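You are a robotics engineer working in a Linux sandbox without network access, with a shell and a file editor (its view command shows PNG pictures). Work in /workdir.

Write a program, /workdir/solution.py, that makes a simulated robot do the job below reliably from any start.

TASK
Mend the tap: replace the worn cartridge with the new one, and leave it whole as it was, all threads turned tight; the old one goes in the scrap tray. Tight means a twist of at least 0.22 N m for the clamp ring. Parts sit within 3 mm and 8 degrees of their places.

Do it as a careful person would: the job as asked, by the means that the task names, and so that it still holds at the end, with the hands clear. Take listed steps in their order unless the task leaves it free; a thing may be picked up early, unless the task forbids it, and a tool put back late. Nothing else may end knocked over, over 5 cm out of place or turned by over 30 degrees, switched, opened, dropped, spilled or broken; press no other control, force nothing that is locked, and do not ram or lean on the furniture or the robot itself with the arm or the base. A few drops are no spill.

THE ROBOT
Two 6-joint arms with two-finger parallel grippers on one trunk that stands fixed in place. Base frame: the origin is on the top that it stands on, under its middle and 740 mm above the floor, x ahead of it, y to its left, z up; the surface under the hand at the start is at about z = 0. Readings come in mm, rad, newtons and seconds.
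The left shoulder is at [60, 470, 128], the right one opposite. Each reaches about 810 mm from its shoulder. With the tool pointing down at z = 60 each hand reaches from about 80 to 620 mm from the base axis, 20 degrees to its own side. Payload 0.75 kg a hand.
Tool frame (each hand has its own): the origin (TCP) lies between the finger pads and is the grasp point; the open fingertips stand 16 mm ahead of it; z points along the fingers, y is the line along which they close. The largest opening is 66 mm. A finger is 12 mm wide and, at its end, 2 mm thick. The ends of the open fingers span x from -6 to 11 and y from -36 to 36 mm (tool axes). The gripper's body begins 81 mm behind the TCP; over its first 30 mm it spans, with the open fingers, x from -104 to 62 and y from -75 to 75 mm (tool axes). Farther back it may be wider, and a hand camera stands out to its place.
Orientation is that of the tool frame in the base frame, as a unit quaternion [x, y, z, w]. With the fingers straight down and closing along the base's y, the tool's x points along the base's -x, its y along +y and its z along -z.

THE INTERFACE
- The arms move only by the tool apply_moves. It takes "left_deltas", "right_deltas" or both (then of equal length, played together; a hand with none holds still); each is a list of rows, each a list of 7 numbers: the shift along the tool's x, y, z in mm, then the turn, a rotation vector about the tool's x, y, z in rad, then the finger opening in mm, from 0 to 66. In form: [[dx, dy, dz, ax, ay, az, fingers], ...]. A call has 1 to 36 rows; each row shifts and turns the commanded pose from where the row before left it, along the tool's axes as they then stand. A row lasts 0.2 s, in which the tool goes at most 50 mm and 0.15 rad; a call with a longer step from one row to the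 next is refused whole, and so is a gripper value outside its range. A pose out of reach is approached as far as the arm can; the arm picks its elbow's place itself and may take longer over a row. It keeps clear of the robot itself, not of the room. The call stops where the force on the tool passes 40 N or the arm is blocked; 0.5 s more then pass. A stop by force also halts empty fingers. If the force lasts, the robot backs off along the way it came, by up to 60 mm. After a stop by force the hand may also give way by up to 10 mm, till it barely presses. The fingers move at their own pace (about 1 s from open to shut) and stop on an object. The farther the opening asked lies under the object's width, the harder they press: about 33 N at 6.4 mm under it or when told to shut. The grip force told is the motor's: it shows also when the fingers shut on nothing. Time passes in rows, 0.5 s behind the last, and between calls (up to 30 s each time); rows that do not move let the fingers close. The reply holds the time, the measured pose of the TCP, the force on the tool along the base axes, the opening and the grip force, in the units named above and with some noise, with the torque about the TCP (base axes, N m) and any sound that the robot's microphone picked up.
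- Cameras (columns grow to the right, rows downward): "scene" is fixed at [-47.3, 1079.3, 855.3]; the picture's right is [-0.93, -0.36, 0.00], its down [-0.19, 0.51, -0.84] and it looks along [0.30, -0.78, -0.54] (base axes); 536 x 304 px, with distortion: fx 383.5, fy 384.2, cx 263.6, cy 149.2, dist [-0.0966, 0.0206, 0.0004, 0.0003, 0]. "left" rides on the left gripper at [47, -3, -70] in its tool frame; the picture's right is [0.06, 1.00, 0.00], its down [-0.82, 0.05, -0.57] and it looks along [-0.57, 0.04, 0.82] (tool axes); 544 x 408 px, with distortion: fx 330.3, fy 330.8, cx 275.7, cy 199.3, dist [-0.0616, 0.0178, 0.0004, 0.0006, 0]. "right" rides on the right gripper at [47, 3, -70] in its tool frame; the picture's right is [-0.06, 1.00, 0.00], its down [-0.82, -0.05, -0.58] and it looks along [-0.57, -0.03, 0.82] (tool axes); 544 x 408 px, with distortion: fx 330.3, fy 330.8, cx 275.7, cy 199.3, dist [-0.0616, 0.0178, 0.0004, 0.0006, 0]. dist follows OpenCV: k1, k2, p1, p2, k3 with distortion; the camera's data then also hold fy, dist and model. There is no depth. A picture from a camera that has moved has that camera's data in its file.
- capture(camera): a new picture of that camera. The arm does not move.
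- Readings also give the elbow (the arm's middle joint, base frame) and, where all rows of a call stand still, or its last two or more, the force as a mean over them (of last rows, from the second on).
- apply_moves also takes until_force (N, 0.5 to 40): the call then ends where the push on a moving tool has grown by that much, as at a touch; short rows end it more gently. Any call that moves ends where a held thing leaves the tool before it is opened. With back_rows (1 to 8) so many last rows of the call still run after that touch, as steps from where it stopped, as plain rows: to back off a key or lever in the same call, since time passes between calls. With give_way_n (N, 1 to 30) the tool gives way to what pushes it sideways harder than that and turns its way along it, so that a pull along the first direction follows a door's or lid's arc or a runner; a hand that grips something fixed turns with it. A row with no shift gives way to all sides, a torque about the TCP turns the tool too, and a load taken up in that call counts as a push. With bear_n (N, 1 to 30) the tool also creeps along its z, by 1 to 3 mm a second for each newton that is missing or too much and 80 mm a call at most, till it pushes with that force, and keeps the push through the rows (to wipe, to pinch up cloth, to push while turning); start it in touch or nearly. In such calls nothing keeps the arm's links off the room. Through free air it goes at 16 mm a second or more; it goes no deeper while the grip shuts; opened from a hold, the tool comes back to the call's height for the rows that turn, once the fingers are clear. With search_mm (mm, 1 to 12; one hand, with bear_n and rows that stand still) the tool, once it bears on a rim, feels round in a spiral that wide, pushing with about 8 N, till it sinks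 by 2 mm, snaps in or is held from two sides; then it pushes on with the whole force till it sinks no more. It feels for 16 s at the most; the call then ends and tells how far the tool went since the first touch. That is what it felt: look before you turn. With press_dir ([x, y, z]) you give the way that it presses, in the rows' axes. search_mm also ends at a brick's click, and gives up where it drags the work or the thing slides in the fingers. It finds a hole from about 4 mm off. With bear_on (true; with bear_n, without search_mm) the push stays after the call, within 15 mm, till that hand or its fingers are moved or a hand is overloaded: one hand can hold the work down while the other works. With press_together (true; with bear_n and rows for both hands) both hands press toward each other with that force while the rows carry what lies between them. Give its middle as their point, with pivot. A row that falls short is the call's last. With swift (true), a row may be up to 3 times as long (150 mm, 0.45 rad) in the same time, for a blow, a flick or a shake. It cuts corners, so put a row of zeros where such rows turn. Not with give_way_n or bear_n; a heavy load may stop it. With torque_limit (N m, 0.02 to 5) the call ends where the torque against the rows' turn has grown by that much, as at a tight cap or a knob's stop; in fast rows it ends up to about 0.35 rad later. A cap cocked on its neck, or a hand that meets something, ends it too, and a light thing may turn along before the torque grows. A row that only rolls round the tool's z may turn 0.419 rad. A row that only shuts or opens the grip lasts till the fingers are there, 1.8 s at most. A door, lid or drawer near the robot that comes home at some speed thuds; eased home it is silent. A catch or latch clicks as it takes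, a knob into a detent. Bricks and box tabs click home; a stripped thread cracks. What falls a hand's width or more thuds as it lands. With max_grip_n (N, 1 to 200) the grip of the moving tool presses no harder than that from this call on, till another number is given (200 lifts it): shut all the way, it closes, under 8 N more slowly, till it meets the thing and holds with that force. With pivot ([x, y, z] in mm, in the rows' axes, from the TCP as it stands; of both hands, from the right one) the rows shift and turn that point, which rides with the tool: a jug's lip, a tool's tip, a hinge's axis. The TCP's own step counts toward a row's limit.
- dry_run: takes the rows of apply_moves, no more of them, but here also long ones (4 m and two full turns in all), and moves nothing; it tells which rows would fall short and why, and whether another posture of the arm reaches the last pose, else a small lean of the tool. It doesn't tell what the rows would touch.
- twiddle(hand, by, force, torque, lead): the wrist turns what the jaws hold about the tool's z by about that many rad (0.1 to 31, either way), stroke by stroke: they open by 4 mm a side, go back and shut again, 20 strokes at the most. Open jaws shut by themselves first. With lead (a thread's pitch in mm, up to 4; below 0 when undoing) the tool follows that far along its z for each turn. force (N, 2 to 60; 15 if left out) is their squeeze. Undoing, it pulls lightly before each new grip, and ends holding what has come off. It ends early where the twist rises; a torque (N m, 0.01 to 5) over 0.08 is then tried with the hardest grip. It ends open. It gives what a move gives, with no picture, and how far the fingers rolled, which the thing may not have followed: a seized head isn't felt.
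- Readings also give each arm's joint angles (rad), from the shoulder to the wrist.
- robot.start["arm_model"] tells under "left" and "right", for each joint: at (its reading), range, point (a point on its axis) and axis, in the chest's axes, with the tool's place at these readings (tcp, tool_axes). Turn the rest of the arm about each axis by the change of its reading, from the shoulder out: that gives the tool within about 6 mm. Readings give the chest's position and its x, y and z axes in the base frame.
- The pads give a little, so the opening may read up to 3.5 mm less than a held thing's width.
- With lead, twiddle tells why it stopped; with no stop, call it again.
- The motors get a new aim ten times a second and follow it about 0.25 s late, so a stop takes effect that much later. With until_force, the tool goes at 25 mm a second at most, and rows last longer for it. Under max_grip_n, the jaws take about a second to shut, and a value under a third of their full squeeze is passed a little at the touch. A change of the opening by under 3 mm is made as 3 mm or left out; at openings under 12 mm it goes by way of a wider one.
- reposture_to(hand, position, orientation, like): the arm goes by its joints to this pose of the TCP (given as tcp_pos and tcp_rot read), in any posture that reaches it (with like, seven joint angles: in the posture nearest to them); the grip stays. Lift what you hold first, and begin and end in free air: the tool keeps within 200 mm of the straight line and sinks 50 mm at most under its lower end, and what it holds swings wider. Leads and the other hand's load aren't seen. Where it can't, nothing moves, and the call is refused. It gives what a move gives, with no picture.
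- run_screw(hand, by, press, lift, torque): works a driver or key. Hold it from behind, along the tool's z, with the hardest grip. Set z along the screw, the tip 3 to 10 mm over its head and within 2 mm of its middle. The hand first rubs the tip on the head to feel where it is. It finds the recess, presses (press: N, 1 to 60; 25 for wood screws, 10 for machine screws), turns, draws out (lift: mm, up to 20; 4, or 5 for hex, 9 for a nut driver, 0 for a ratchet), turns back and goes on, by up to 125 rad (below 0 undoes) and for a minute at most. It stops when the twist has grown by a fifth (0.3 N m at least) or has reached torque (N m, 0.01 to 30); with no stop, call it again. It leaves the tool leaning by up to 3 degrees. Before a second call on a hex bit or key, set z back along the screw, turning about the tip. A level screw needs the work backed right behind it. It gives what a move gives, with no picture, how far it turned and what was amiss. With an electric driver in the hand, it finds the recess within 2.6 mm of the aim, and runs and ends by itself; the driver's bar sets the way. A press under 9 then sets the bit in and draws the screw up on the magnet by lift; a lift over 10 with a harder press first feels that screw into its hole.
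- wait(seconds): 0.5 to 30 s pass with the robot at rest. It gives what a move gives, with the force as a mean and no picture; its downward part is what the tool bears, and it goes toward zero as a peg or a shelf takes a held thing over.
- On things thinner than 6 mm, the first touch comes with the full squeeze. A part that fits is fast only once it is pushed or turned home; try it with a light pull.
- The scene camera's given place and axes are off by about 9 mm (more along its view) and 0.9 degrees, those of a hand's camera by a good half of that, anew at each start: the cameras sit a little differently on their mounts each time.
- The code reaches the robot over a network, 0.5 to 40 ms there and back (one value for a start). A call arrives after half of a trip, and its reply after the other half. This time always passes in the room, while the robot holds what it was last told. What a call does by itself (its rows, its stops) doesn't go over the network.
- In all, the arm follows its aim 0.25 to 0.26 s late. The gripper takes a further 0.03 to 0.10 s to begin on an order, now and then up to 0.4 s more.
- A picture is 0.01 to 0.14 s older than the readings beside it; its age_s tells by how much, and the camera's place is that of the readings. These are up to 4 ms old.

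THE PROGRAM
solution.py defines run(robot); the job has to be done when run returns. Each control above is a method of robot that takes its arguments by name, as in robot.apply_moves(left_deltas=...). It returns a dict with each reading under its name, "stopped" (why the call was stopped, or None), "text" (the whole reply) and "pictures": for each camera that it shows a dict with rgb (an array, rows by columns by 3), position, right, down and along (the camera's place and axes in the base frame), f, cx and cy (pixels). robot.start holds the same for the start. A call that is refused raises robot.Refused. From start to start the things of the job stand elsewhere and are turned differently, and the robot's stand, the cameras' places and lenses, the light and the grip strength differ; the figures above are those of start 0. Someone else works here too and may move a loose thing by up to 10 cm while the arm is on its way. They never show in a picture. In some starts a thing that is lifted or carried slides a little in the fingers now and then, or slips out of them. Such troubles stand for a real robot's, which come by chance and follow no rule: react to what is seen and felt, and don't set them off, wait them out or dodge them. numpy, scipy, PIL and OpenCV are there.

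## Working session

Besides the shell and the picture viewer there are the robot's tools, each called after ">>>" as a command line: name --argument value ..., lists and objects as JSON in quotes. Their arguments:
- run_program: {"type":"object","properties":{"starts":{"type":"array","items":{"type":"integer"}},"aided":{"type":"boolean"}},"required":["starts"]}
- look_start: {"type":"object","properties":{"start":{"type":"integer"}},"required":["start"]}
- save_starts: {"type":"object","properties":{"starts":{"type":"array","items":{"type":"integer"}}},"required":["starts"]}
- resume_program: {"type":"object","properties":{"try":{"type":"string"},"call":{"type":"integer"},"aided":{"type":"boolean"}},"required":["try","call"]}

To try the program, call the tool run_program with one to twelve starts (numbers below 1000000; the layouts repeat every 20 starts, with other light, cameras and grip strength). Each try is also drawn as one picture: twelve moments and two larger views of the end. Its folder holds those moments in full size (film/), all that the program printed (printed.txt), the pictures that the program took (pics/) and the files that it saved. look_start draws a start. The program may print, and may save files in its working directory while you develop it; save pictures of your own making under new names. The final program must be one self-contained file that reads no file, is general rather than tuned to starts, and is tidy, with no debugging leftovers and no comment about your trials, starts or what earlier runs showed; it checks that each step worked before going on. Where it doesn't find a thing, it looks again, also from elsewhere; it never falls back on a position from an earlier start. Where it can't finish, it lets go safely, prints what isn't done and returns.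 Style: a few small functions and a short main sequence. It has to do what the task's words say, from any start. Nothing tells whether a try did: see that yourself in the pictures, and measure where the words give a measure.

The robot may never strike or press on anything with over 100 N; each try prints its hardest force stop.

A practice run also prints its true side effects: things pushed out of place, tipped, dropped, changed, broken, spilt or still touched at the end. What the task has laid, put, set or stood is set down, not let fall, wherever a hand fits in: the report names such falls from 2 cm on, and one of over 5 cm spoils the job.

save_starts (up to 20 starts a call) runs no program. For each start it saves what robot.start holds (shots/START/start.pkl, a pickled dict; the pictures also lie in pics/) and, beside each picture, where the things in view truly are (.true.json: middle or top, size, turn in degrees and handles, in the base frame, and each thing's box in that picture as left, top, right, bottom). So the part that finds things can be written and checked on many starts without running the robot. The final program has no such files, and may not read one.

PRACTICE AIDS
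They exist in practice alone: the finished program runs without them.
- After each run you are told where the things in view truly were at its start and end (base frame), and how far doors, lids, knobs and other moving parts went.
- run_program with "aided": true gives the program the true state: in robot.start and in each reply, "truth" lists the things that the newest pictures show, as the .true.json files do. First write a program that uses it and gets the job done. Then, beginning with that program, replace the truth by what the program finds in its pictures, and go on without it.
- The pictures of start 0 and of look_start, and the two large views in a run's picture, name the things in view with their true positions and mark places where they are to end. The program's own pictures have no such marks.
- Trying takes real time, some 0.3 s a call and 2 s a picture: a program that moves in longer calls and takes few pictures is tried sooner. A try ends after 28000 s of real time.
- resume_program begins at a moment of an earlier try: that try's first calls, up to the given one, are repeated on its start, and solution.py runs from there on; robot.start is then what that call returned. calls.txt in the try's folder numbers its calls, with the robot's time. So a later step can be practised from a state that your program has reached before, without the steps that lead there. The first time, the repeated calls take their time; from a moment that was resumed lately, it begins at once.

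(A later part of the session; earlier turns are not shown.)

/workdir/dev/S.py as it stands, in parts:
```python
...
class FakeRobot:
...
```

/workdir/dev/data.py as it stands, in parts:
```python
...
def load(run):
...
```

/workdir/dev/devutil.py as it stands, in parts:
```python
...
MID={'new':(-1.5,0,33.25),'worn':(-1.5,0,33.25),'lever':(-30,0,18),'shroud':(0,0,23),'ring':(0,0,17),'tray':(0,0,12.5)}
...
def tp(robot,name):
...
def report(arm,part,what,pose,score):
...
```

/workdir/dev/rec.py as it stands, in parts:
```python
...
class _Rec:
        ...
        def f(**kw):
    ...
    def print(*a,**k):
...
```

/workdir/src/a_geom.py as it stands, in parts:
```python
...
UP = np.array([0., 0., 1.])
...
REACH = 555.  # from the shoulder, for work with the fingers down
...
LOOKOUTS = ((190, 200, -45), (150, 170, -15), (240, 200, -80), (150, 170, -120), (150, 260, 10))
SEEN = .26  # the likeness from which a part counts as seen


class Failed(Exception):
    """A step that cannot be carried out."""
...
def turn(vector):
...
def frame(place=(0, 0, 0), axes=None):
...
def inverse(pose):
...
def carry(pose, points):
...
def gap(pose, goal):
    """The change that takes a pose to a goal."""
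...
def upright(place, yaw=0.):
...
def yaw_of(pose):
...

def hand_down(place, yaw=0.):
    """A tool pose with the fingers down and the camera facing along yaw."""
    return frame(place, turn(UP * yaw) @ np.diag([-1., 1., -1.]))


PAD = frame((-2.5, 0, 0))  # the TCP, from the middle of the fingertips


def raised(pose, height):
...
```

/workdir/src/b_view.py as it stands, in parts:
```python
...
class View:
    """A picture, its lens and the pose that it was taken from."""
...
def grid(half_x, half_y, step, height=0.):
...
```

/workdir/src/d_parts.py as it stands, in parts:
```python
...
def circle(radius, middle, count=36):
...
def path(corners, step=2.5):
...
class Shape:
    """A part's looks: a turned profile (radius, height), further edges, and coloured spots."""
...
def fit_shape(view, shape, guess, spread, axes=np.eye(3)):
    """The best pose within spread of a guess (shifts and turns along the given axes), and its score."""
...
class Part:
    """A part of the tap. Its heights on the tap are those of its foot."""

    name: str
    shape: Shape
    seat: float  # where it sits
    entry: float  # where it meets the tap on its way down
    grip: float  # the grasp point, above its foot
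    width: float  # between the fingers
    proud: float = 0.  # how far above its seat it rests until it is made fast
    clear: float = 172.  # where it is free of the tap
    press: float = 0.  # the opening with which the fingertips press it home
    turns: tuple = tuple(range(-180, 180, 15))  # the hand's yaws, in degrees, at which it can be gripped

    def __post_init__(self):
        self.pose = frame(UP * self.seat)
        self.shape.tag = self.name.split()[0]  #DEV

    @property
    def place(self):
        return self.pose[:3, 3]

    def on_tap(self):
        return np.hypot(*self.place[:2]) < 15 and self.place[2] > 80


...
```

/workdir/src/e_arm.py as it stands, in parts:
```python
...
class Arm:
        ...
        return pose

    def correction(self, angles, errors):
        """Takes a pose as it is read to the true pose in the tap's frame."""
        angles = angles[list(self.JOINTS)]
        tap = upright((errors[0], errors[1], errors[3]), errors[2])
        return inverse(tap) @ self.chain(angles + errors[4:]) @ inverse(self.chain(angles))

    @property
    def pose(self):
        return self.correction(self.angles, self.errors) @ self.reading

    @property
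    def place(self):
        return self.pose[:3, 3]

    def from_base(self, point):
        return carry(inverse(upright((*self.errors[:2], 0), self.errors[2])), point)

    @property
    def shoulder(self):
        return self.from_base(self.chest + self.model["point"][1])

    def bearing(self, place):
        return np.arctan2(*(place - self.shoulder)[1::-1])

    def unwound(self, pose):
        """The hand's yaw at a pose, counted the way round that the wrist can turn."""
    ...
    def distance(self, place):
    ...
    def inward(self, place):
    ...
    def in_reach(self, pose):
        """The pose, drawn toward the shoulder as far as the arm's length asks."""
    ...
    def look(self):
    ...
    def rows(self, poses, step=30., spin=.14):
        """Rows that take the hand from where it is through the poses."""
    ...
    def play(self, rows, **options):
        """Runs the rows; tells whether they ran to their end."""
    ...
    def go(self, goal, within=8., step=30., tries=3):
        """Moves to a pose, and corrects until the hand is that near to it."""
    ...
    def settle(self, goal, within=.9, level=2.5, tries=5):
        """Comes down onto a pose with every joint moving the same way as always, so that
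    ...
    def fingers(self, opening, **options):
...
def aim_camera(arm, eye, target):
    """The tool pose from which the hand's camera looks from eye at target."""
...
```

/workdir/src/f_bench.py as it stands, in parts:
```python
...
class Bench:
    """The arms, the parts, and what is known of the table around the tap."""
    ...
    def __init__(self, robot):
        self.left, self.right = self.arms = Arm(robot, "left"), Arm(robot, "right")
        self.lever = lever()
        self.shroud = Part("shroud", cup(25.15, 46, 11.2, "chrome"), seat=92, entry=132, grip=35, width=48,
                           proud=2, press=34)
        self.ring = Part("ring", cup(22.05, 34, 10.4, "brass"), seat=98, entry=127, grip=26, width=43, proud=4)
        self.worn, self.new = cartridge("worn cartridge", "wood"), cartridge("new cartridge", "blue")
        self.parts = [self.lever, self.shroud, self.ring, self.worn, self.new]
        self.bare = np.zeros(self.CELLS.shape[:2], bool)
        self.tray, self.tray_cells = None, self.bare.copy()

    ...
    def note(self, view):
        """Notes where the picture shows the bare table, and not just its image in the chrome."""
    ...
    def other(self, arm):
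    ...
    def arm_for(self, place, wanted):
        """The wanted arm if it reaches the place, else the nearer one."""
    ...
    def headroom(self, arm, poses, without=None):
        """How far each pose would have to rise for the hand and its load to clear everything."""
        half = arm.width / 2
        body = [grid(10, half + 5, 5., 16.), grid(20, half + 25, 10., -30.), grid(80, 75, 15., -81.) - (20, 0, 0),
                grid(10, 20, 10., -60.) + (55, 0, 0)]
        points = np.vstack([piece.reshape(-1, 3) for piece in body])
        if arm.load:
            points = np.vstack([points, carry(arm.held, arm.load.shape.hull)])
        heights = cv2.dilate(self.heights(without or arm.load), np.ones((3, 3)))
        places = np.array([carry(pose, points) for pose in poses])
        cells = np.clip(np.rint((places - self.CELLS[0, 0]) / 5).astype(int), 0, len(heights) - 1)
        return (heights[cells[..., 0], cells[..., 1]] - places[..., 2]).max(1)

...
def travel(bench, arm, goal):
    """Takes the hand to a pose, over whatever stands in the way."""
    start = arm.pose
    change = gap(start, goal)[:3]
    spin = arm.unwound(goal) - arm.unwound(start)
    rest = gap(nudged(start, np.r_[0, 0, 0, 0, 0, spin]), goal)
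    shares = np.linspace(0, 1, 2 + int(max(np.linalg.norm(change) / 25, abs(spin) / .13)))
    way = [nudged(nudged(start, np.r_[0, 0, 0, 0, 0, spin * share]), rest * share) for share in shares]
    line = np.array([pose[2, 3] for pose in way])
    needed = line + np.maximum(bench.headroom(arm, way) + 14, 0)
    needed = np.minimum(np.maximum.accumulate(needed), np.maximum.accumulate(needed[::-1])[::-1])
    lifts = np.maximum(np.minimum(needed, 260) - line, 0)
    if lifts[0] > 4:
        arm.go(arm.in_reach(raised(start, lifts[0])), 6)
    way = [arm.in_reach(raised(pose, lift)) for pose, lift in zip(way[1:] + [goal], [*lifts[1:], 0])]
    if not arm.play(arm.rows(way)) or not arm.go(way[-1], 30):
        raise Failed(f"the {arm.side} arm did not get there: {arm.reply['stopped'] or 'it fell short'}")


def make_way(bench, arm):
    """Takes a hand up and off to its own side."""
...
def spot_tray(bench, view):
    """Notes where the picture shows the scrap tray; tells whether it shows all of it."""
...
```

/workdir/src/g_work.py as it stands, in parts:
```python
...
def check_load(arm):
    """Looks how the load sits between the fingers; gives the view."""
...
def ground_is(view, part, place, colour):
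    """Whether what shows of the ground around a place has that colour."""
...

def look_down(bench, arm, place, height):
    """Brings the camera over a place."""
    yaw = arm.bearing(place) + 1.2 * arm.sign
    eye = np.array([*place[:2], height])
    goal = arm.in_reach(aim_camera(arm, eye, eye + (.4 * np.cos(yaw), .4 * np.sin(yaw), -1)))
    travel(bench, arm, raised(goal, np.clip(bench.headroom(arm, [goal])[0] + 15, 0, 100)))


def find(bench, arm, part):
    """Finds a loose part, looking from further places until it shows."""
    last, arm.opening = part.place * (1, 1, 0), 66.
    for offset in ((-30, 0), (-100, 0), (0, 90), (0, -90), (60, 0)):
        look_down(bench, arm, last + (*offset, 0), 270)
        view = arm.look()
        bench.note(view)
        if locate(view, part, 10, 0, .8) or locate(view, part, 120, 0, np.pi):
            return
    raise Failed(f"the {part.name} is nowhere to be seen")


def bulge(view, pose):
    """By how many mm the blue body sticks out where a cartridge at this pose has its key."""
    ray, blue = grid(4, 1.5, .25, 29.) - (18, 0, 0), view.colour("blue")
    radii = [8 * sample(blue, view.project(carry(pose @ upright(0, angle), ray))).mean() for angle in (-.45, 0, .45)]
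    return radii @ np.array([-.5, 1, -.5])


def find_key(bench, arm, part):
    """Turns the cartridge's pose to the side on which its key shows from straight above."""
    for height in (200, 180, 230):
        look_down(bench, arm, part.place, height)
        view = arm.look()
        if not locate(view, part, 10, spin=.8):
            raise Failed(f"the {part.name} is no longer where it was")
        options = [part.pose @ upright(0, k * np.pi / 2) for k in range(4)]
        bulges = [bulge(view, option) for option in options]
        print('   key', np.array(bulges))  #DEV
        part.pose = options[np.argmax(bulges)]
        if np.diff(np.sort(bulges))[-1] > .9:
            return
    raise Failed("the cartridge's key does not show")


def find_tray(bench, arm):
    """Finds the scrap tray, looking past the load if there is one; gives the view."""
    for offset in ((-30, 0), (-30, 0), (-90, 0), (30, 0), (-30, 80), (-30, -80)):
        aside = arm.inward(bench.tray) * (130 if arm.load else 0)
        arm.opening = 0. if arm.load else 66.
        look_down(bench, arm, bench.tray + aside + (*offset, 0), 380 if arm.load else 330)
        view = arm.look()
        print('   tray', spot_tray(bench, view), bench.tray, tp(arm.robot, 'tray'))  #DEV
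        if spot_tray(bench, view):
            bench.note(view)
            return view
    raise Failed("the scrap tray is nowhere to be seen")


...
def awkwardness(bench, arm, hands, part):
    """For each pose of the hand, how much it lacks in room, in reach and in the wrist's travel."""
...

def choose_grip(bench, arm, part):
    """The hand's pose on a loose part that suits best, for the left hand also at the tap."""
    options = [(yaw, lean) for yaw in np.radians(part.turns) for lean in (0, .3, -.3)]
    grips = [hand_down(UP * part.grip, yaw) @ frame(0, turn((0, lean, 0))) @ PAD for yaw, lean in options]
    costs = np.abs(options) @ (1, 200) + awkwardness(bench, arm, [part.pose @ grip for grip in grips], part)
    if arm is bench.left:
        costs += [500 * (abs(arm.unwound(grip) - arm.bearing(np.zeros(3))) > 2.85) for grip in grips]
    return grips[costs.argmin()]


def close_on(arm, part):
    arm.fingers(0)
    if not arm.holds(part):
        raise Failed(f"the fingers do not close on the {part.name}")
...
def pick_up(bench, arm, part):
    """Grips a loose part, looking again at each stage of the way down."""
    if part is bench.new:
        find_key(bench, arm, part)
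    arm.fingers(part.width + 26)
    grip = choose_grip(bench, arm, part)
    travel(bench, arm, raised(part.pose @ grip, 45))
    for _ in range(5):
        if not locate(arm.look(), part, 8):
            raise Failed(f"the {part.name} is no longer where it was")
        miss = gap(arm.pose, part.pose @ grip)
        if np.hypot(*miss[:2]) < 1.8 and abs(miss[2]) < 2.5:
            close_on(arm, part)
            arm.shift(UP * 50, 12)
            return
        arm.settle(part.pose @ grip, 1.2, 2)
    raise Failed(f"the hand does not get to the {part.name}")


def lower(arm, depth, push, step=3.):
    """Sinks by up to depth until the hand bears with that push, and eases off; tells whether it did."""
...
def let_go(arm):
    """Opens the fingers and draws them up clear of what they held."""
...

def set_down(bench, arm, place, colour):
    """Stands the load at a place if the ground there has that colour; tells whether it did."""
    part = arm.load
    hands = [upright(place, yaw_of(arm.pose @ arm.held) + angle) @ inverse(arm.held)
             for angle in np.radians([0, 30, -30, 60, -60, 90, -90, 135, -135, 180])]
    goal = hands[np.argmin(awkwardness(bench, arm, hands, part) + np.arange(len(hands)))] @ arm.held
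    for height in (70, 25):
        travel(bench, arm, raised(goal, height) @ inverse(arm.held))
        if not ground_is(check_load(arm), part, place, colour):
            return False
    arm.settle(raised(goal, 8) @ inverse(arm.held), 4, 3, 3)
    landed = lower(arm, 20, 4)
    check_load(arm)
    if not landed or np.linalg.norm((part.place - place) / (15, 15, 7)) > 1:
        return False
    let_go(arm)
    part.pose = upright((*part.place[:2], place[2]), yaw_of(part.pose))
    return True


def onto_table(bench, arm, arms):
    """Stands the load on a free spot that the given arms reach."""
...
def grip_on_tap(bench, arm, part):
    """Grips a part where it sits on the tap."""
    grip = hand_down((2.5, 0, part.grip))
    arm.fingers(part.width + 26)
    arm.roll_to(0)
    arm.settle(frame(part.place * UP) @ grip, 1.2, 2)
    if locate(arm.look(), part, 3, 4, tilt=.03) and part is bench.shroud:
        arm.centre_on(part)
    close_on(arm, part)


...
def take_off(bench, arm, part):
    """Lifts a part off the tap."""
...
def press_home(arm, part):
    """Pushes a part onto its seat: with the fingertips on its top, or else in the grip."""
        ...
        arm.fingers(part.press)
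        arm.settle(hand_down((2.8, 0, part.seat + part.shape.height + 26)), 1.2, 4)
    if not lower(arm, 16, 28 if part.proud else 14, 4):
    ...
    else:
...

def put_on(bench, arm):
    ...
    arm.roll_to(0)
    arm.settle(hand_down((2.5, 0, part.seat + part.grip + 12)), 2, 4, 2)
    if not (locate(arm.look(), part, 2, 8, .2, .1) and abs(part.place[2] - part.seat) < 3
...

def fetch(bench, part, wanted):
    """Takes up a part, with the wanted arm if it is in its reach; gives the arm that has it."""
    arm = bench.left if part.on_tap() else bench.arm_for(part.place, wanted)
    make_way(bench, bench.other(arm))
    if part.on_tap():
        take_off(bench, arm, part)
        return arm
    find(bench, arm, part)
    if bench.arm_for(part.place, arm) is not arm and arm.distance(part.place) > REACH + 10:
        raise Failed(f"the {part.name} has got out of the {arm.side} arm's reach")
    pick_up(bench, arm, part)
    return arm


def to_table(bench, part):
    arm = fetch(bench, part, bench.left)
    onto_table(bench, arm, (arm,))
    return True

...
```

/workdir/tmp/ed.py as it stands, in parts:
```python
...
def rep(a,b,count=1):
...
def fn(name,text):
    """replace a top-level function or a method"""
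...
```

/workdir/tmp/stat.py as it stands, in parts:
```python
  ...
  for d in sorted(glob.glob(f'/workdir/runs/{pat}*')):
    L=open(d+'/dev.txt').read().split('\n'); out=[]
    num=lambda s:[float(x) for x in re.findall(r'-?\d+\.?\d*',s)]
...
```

View /workdir/tmp/a.png

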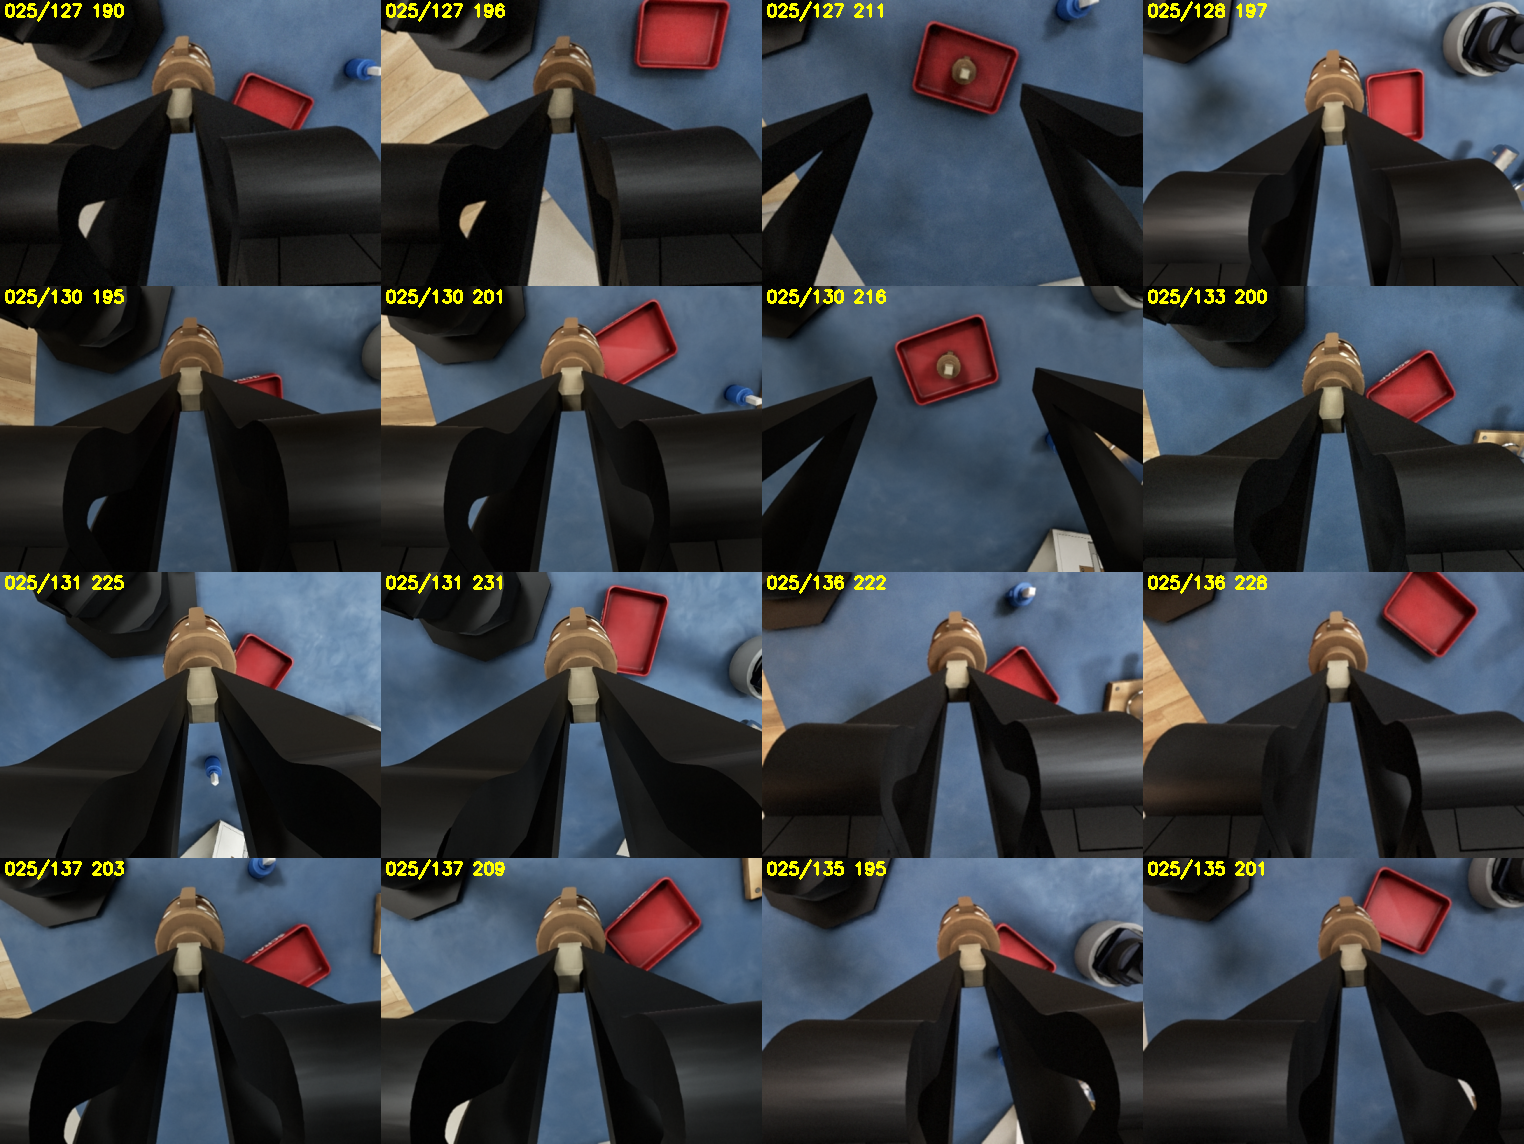

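```bash
cd /workdir && grep -H 'Trying' runs/0{1,2}*/dev.txt | sed 's/runs\///; s/\/dev.txt//' | cut -c1-120; python3 - <<'E'
import pickle,glob,numpy as np
L=pickle.load(open('/workdir/runs/025_start132/log.pkl','rb'))
m=L[0][2]['arm_model']['left']
for k in m: print(k,np.round(m[k],2).tolist())
E
cat dev/S.py dev/data.py
```

```text
019_start3:[203] Trying again: the new cartridge is nowhere to be seen
020_start11:[218] Trying again: the worn cartridge is no longer where it was
020_start13:[240] Trying again: the new cartridge does not sit right
020_start4:[269] Trying again: the ring is no longer where it was
021_start11:[336] Trying again: the ring is not properly in the fingers.
021_start11:[353] Trying again: the fingers do not close on the ring.
021_start11:[506] Trying again: the ring does not go on.
021_start13:[367] Trying again: the ring does not go on.
021_start13:[483] Trying again: the ring does not go on.
021_start13:[593] Trying again: the ring does not go on.
021_start13:[615] Trying again: the ring is no longer where it was.
021_start13:[684] Trying again: the ring is not properly in the fingers.
021_start13:[856] Trying again: the ring does not go on.
021_start4:[319] Trying again: the ring is not properly in the fingers.
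021_start4:[451] Trying again: the ring does not go on.
022_start4:[286] Trying again: the ring is no longer where it was.
023_start100:[311] Trying again: the left arm did not get there: stopped in row 9 (left hand): the held thing left the t
023_start100:[326] Trying again: the ring is nowhere to be seen.
023_start100:[342] Trying again: the ring is nowhere to be seen.
023_start100:[359] Trying again: the ring is nowhere to be seen.
023_start100:[375] Trying again: the ring is nowhere to be seen.
023_start100:[391] Trying again: the ring is nowhere to be seen.
023_start106:[290] Trying again: the left arm did not get there: stopped in row 5 (left hand): the held thing left the t
023_start110:[336] Trying again: the shroud is no longer where it was.
025_start127:[343] Trying again: the shroud is no longer where it was.
025_start131:[313] Trying again: the ring is no longer where it was.
025_start132:[276] Trying again: the ring is no longer where it was.
025_start132:[291] Trying again: the ring is slipping from the fingers.
025_start132:[299] Trying again: the ring is no longer where it was.
025_start132:[312] Trying again: the ring is no longer where it was.
025_start132:[321] Trying again: the ring is no longer where it was.
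025_start132:[334] Trying again: the ring is no longer where it was.
025_start138:[260] Trying again: the ring is no longer where it was.
at [0.86, 0.01, 0.0, 1.29, 0.0, 1.86, 0.86]
range [[-3.05, 3.05], [-1.82, 1.22], [0.0, 0.0], [0.03, 3.11], [-3.05, 3.05], [-1.83, 2.2], [-3.05, 3.05]]
point [[60.0, 470.0, -48.0], [60.0, 470.0, 0.0], [60.0, 470.0, 0.0], [100.1, 423.5, 299.7], [226.1, 277.7, 353.1], [289.0, 204.7, 379.8], [287.9, 205.8, 275.1]]
axis [[0.0, 0.0, -1.0], [0.76, 0.65, 0.0], [0.0, 0.0, 0.0], [0.76, 0.65, 0.0], [-0.63, 0.73, -0.27], [0.76, 0.65, -0.0], [0.01, -0.01, 1.0]]
import glob,sys
sys.path.insert(0,'/workdir/dev')
from data import *
from plot import plot
for f in sorted(glob.glob('/workdir/src/[a-y]_*.py'))+['/workdir/dev/devutil.py']: exec(compile(open(f).read(),f,'exec'))
class FakeRobot:
    def __init__(s,start): s.start=start
def views(run,state='runs/009_start1/state.pkl'):
    log,P=load(run); S,TAP0[0]=pickle.load(open('/workdir/'+state,'rb'))
    start=log[0][2]
    if 'arm_model' not in start: start['arm_model']=pickle.load(open('/workdir/shots/1/start.pkl','rb'))['arm_model']
    for c in ('left','right'): start.setdefault('pictures',{}).setdefault(c,dict(right=[1,0,0],down=[0,1,0],along=[0,0,1],position=[0,0,0]))
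    A={s:Arm(FakeRobot(start),s) for s in('left','right')}
    for a,s in zip(A.values(),S): a.errors,a.mount,a.sightings=s
    out={}
    for p in P:
        a=A[p['cam']]; a.read(p['read']); a.robot.capture=lambda camera:{'pictures':{camera:p}}
        v=a.look(); v.p=p; v.hand=a.pose; v.w=a.width; out[p['call']]=v
    return out
def fits(run):
    log,P=load(run); P={p['call']:p for p in P}; F,tap=pickle.load(open(glob.glob(f'/workdir/runs/{run}')[0]+'/fits.pkl','rb')); out=[]
    for c,n,guess,spread,axes,pose,hand,w in F:
        if c in P and np.ptp([f[5][0,3] for f in F if f[0]==c])==0:
            out.append(dict(run=run,call=c,name=n,guess=guess,spread=spread,axes=axes,p=P[c],args=(pose,hand,w),true=true_pose(P[c]['truth'],n,tap) if tap is not None else (None,None),held=not np.allclose(axes,np.eye(3))))
    return out
def shapes():
    b=Bench(FakeRobot(pickle.load(open('/workdir/shots/1/start.pkl','rb')))); return {p.shape.tag:p.shape for p in b.parts}
import pickle,glob,cv2,numpy as np,sys,os,json
sys.path.insert(0,'/workdir/tmp')
from mont import mont
from scipy.spatial.transform import Rotation as Rot
np.set_printoptions(precision=2, suppress=True, linewidth=170)
def load(run):
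    d=glob.glob(f'/workdir/runs/{run}')[0] if not os.path.exists(run) else run
    log=pickle.load(open(d+'/log.pkl','rb'))
    files=sorted([f for f in glob.glob(d+'/pics/*.png') if not os.path.basename(f).startswith('000_')],key=lambda f:int(os.path.basename(f).split('_')[0]))
    ncap=sum(1 for l in log if l[0]=='capture')
    files=files[len(files)-ncap:]
    out=[];last=log[0][2];k=0
    for i,(n,kw,r) in enumerate(log):
        if 'left_tcp_pos' in r: last=r
        if n=='capture':
            c=kw['camera'];p=dict(r['pictures'][c]);p['rgb']=cv2.imread(files[k])[:,:,::-1].copy();p['file']=files[k];k+=1
            assert c in p['file'],(c,p['file'])
            p['cam']=c;p['read']=last;p['truth']=r.get('truth');p['call']=i
            out.append(p)
    return log,out
def thing(truth,name):
    for t in truth or []:
        if t['name']==name and 'centre' in t: return tTraceback (most recent call last):
  File "<stdin>", line 4, in <module>
    return _wrapfunc(a, 'round', decimals=decimals, out=out)
    return _wrapit(obj, method, *args, **kwds)
    result = getattr(arr, method)(*args, **kwds)
numpy._core._exceptions._UFuncOutputCastingError: Cannot cast ufunc 'multiply' output from dtype('float64') to dtype('bool') with casting rule 'same_kind'
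```

```bash
cd /workdir && cp -r src tmp/src_025 && cd tmp && cat > e30.py <<'E'
from ed import *
rep('''SEEN = .26  # the likeness from which a part counts as seen
''','''LEAN = .7  # rad by which the hand can lean close over the table
SEEN, SURE = .26, .4  # the likeness from which a part counts as seen, and as seen beyond doubt
''')
rep('''def hand_down(place, yaw=0.):
    """A tool pose with the fingers down and the camera facing along yaw."""
    return frame(place, turn(UP * yaw) @ np.diag([-1., 1., -1.]))


PAD = frame((-2.5, 0, 0))  # the TCP, from the middle of the fingertips
''','''def tilt_of(pose):
    return np.arccos(np.clip(pose[2, 2], -1, 1))


def hand_down(place, yaw=0.):
    """A tool pose with the fingers down and the camera facing along yaw."""
    return frame(place, turn(UP * yaw) @ np.diag([-1., 1., -1.]))


def grasp(height, yaw=0., lean=0.):
    """A tool pose with the middle of the fingertips on the z axis."""
    return hand_down(UP * (height - 9), yaw) @ frame(axes=turn((0, lean, 0))) @ frame((-2.5, 0, -9))
''')
# parts
rep('''    turns: tuple = tuple(range(-180, 180, 15))  # the hand's yaws, in degrees, at which it can be gripped
''','''    turns: tuple = tuple(range(-180, 180, 15))  # the hand's yaws, in degrees, at which it can be gripped
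    tilts: tuple = (0, 90, 180)  # the tilts, in degrees, at which it is looked for on the table
''')
rep('''    def on_tap(self):
        return np.hypot(*self.place[:2]) < 15 and self.place[2] > 80
''','''    @property
    def middle(self):
        return carry(self.pose, UP * self.shape.height / 2)

    def on_tap(self):
        return np.hypot(*self.place[:2]) < 15 and self.place[2] > 80

    def resting(self, place, axes):
        """Its pose with these axes when it just touches the ground, its middle over a place."""
        middle, lowest = axes[:, 2] * self.shape.height / 2, (self.shape.hull @ axes[2]).min()
        return frame(np.subtract(place, (*middle[:2], lowest)), axes)
''')
fn('cup','''
def cup(radius, height, hole, bore, colour):
    profile = [(radius, 0), (radius, height - .8), (radius - .4, height)]
    return Shape(profile, profile + [(hole, height), (bore, 0)], [], {colour: circle(17, UP * height, 12)})
''')
rep('cup(25.15, 46, 11.2, "chrome")','cup(25.15, 46, 11.2, 23, "chrome")')
rep('cup(22.05, 34, 10.4, "brass")','cup(22.05, 34, 10.4, 19, "brass")')
# bench
rep('''        body = [grid(10, half + 5, 5., 16.), grid(20, half + 25, 10., -30.), grid(80, 75, 15., -81.) - (20, 0, 0),
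                grid(10, 20, 10., -60.) + (55, 0, 0)]
''','''        body = [grid(10, half + 5, 5., 16.), grid(20, half + 25, 10., -30.), grid(10, 20, 10., -60.) + (55, 0, 0)]
        body += [grid(80, 75, 15., depth) - (20, 0, 0) for depth in (-81., -115., -150.)]
''')
rep('''    if not arm.play(arm.rows(way)) or not arm.go(way[-1], 30):''','''    if not arm.play(arm.rows(way, 15 if arm.load else 30)) or not arm.go(way[-1], 30):''')
fn('locate','''
def locate(view, part, reach, rise=3., spin=.15, tilt=0., least=SEEN):
    """Looks for the part near where it was; tells whether it is there."""
    even = part.shape.round and abs(part.pose[2, 2]) > .5
    pose, score = fit_shape(view, part.shape, part.pose, (reach, reach, rise, tilt, tilt, 0 if even else spin))
    report(view.arm, part, 'locate', pose, score)  #DEV
    if score > least:
        part.pose = pose
    return score > least


def search(view, part, place, reach):
    """Looks for a loose part around a place, however it stands or lies; tells whether it is there."""
    guesses = [part.resting(place, turn(UP * yaw) @ turn((0, tilt, 0)))
               for tilt in np.radians(part.tilts) for yaw in np.arange(4) * np.pi / 2]
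    fits = [fit_shape(view, part.shape, guess, (reach, reach, 0, 0, 0, .9)) for guess in guesses]
    pose, score = max(fits, key=lambda fit: fit[1])
    print('   search', np.array([f[1] for f in fits])); report(view.arm, part, 'search %d' % np.degrees(tilt_of(pose)), pose, score)  #DEV
    if score > SEEN:
        part.pose = pose
    return score > SEEN
''')
fn('look_down','''
def look_down(bench, arm, place, offset, yaw=None):
    """Looks down at a place from an offset: forward, to the shoulder's side and up."""
    heading = turn(UP * (arm.bearing(place) + 1.2 * arm.sign if yaw is None else yaw))
    eye = place * (1, 1, 0) + heading @ np.multiply(offset, (1, arm.sign, 1))
    goal = arm.in_reach(aim_camera(arm, eye, eye + heading @ (.4, 0, -1)))
    travel(bench, arm, raised(goal, np.clip(bench.headroom(arm, [goal])[0] + 15, 0, 100)))
    return arm.look()
''')
fn('find','''
def find(bench, arm, part):
    """Finds a loose part, looking at further places until it shows."""
    last, arm.opening = part.middle * (1, 1, 0), 66.
    around = [place for place in [*circle(110, last, 4)[1:], *circle(220, last, 8)[1:]]
              if 200 < arm.distance(place) < REACH + 80]
    for place in [last] + around:
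        view = look_down(bench, arm, place, (-30, 0, 270))
        bench.note(view)
        if locate(view, part, 10, 0, .8, least=SURE) or search(view, part, place, 120):
            return
    raise Failed(f"the {part.name} is nowhere to be seen")


def find_top(bench, arm, part):
    """Looks along a lying part to tell its top from its foot."""
    outward = -part.pose[:3, 2] * np.sign(part.pose[:3, 2] @ arm.inward(part.place))
    view = look_down(bench, arm, part.middle, (-140, 0, 220), np.arctan2(outward[1], outward[0]))
    if not search(view, part, part.middle * (1, 1, 0), 35):
        raise Failed(f"the {part.name} is no longer where it was")
''')
rep('''        look_down(bench, arm, part.place, height)
        view = arm.look()
''','''        view = look_down(bench, arm, part.place, (0, 0, height))
''')
fn('find_tray','''
def find_tray(bench, arm):
    """Finds the scrap tray, looking past the load if there is one; gives the view."""
    arm.opening, offset = (0., (-15, 165, 380)) if arm.load else (66., (-30, 0, 330))
    for shift in ((0, 0), (0, 0), (-70, 0), (70, 0), (0, 50), (0, -80), (-20, 0)):
        view = look_down(bench, arm, bench.tray, np.add(offset, (*shift, 0)))
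        print('   tray', spot_tray(bench, view), bench.tray, tp(arm.robot, 'tray'))  #DEV
        if spot_tray(bench, view):
            bench.note(view)
            return view
    raise Failed("the scrap tray is nowhere to be seen")
''')
fn('choose_grip','''
def choose_grip(bench, arm, part):
    """The hand's pose on a loose part that suits best, for the left hand also at the tap."""
    leans = max(tilt_of(part.pose) - LEAN, 0) + np.array([0, .3])
    options = [(yaw, lean) for yaw in np.radians(part.turns) for lean in (*leans, *-leans)]
    grips = [grasp(part.grip, yaw, lean) for yaw, lean in options]
    hands = np.array([part.pose @ grip for grip in grips])
    costs = np.abs(options) @ (1, 200) + 300 * abs(hands[:, 2, 1]) + awkwardness(bench, arm, hands, part)
    if arm is bench.left and not leans[0]:
        costs += [500 * (abs(arm.unwound(grip) - arm.bearing(np.zeros(3))) > 2.85) for grip in grips]
    print('   grip', options[costs.argmin()], costs.min())  #DEV
    return grips[costs.argmin()]
''')
rep('''    if part is bench.new:
        find_key(bench, arm, part)
''','''    if abs(part.pose[2, 2]) < .5:
        find_top(bench, arm, part)
    elif part is bench.new:
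        find_key(bench, arm, part)
''')
fn('set_down','''
def landing(bench, arm, place):
    """The pose in which to let go of the load at a place: as upright as the hand can hold it."""
    lean = np.arctan2(arm.held[0, 2], -arm.held[2, 2])
    sloping = arm.held[:3, :3].T @ turn((0, np.clip(-lean, -LEAN, LEAN), 0)) @ -UP
    now = (arm.pose @ arm.held)[:3, :3]
    axes = Rotation.align_vectors([UP], [now @ sloping])[0].as_matrix() @ now
    poses = [arm.load.resting(place, turn(UP * angle) @ axes)
             for angle in np.radians([0, 30, -30, 60, -60, 90, -90, 135, -135, 180])]
    costs = awkwardness(bench, arm, [pose @ inverse(arm.held) for pose in poses], arm.load)
    return poses[np.argmin(costs + np.arange(len(poses)))]


def set_down(bench, arm, place, colour):
    """Stands the load at a place if the ground there has that colour; tells whether it did."""
    part, goal = arm.load, landing(bench, arm, place)
    for height in (70, 25):
        travel(bench, arm, raised(goal, height) @ inverse(arm.held))
        if not ground_is(check_load(arm), part, place, colour):
            return False
    arm.settle(raised(goal, 8) @ inverse(arm.held), 4, 3, 3)
    landed = lower(arm, 20, 4)
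    check_load(arm)
    if not landed or np.linalg.norm(gap(part.pose, goal)[:3] / (15, 15, 7)) > 1:
        return False
    let_go(arm)
    part.pose = upright((*part.middle[:2], place[2]), yaw_of(part.pose))
    return True
''')
rep('grip = hand_down((2.5, 0, part.grip))\n    arm.fingers(part.width + 26)','arm.fingers(part.width + 26)')
rep('arm.settle(frame(part.place * UP) @ grip, 1.2, 2)','arm.settle(grasp(part.place[2] + part.grip), 1.2, 2)')
rep('hand_down((2.8, 0, part.seat + part.shape.height + 26))','grasp(part.seat + part.shape.height + 26)')
rep('hand_down((2.5, 0, part.seat + part.grip + 12))','grasp(part.seat + part.grip + 12)')
fn('fetch','''
def fetch(bench, part, wanted):
    """Takes up a part, with the wanted arm if it is in its reach; gives the arm that has it."""
    if part.on_tap():
        make_way(bench, bench.right)
        take_off(bench, bench.left, part)
        return bench.left
    for _ in range(5):
        arm = bench.arm_for(part.place, wanted)
        make_way(bench, bench.other(arm))
        find(bench, arm, part)
        if bench.arm_for(part.place, arm) is arm or arm.distance(part.place) < REACH + 10:
            pick_up(bench, arm, part)
            if tilt_of(part.pose) < LEAN:
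                return arm
            onto_table(bench, arm, (arm,))
    raise Failed(f"the {part.name} does not come to stand within reach")
''')
E
python3 e30.py && cd .. && cat > tmp/t20.py <<'E'
import sys;sys.path.insert(0,'/workdir/dev')
from S import *
import time
b=Bench(FakeRobot(pickle.load(open('/workdir/shots/1/start.pkl','rb'))))
parts={p.shape.tag:p for p in b.parts}
from multiprocessing import Pool
def job(f):
    v=View(f['p'],*f['args']); part=parts[f['name']]; place=f['guess'][:3,3]*(1,1,0); t=time.time()
    guesses=[part.resting(place, turn(UP * yaw) @ turn((0, tilt, 0))) for tilt in np.radians(part.tilts) for yaw in np.arange(4) * np.pi / 2]
    fs=[fit_shape(v,part.shape,g,(120,120,0,0,0,.9)) for g in guesses]
    loc=fit_shape(v,part.shape,f['guess'],f['spread'])[1]
    pose,score=max(fs,key=lambda f:f[1]); T,tilt=f['true']
    err='' if T is None else '%s true tilt %d'%((carry(pose,MID[f['name']])-carry(T,MID[f['name']])).round(1),tilt)
    return '%s %d %s local %.2f %s tilt %d axis %s %s %.0fs'%(f['run'],f['call'],f['name'],loc,np.array([x[1] for x in fs]),round(np.degrees(tilt_of(pose))),pose[:2,2].round(1),err,time.time()-t)
J=[]
for r in sys.argv[1:]:
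    J+=[f for f in fits(r) if f['spread'][0]==10 and f['spread'][2]==0]
cv2.setNumThreads(1)
with Pool(os.cpu_count()) as p:
    for l in p.imap(job,J): print(l,flush=True)
E
nproc; OMP_NUM_THREADS=1 timeout 550 python3 tmp/t20.py 025_start132
```

```text
2
025_start132 198 worn local 0.46 [0.46 0.43 0.45 0.44 0.25 0.26 0.24 0.19 0.2  0.36 0.34 0.36] tilt 0 axis [-0. -0.] [-0.2 -0.3  0.2] true tilt 0 4s
025_start132 234 new local 0.40 [0.44 0.44 0.4  0.4  0.14 0.15 0.15 0.16 0.34 0.32 0.37 0.38] tilt 0 axis [-0. -0.] [ 0.3 -3.3  0.2] true tilt 0 4s
025_start132 273 ring local 0.63 [0.63 0.63 0.63 0.64 0.24 0.19 0.17 0.24 0.38 0.38 0.38 0.38] tilt 0 axis [-0. -0.] [-0.5  1.9  0. ] true tilt 0 4s
025_start132 280 ring local -0.27 [0.61 0.6  0.62 0.61 0.21 0.24 0.23 0.17 0.42 0.43 0.42 0.43] tilt 0 axis [ 0. -0.] [-0.6  1.   0. ] true tilt 0 5s
025_start132 296 ring local -0.20 [0.28 0.28 0.27 0.28 0.44 0.32 0.43 0.31 0.29 0.3  0.3  0.29] tilt 90 axis [1. 0.] [-0.8  0.3  0.1] true tilt 90 5s
025_start132 303 ring local 0.24 [0.26 0.26 0.25 0.26 0.44 0.32 0.34 0.37 0.28 0.28 0.29 0.28] tilt 90 axis [1. 0.] [-1.3  1.3  0.1] true tilt 90 5s
025_start132 305 ring local 0.24 [0.24 0.23 0.22 0.23 0.48 0.32 0.27 0.3  0.27 0.27 0.27 0.29] tilt 90 axis [1. 0.] [-1.5  0.1  0.1] true tilt 90 5s
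025_start132 307 ring local -0.24 [ 0.03  0.05  0.06  0.07  0.11  0.06 -0.02  0.1  -0.09 -0.04 -0.04 -0.03] tilt 90 axis [1.  0.1] [108.1 -14.4   0.1] true tilt 90 5s
025_start132 309 ring local 0.28 [0.28 0.28 0.28 0.29 0.46 0.3  0.43 0.29 0.29 0.28 0.29 0.29] tilt 90 axis [1. 0.] [-0.7 -0.1  0.1] true tilt 90 5s
025_start132 316 ring local 0.25 [0.26 0.26 0.25 0.26 0.44 0.34 0.35 0.33 0.29 0.29 0.29 0.28] tilt 90 axis [1. 0.] [-1.4  1.3  0.1] true tilt 90 4s
025_start132 318 ring local 0.28 [0.28 0.27 0.28 0.28 0.48 0.31 0.3  0.32 0.27 0.28 0.28 0.27] tilt 90 axis [1. 0.] [-1.6  0.1  0.1] true tilt 90 5s
025_start132 325 ring local 0.24 [0.24 0.22 0.25 0.24 0.41 0.29 0.26 0.35 0.25 0.25 0.27 0.26] tilt 90 axis [1. 0.] [-1.1  0.9  0.1] true tilt 90 5s
025_start132 327 ring local 0.24 [0.24 0.25 0.25 0.26 0.47 0.31 0.24 0.31 0.27 0.28 0.28 0.28] tilt 90 axis [1. 0.] [-1.7  0.3  0.1] true tilt 90 5s
025_start132 329 ring local -0.27 [-0.01 -0.02 -0.06 -0.01  0.13  0.07 -0.06  0.11 -0.08 -0.05 -0.04 -0.04] tilt 90 axis [ 1.  -0.2] [113.4   0.2   0.1] true tilt 90 5s
025_start132 331 ring local 0.28 [0.28 0.29 0.29 0.29 0.46 0.29 0.41 0.28 0.29 0.29 0.28 0.28] tilt 90 axis [1. 0.] [-0.6 -0.2  0.1] true tilt 90 5s
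```

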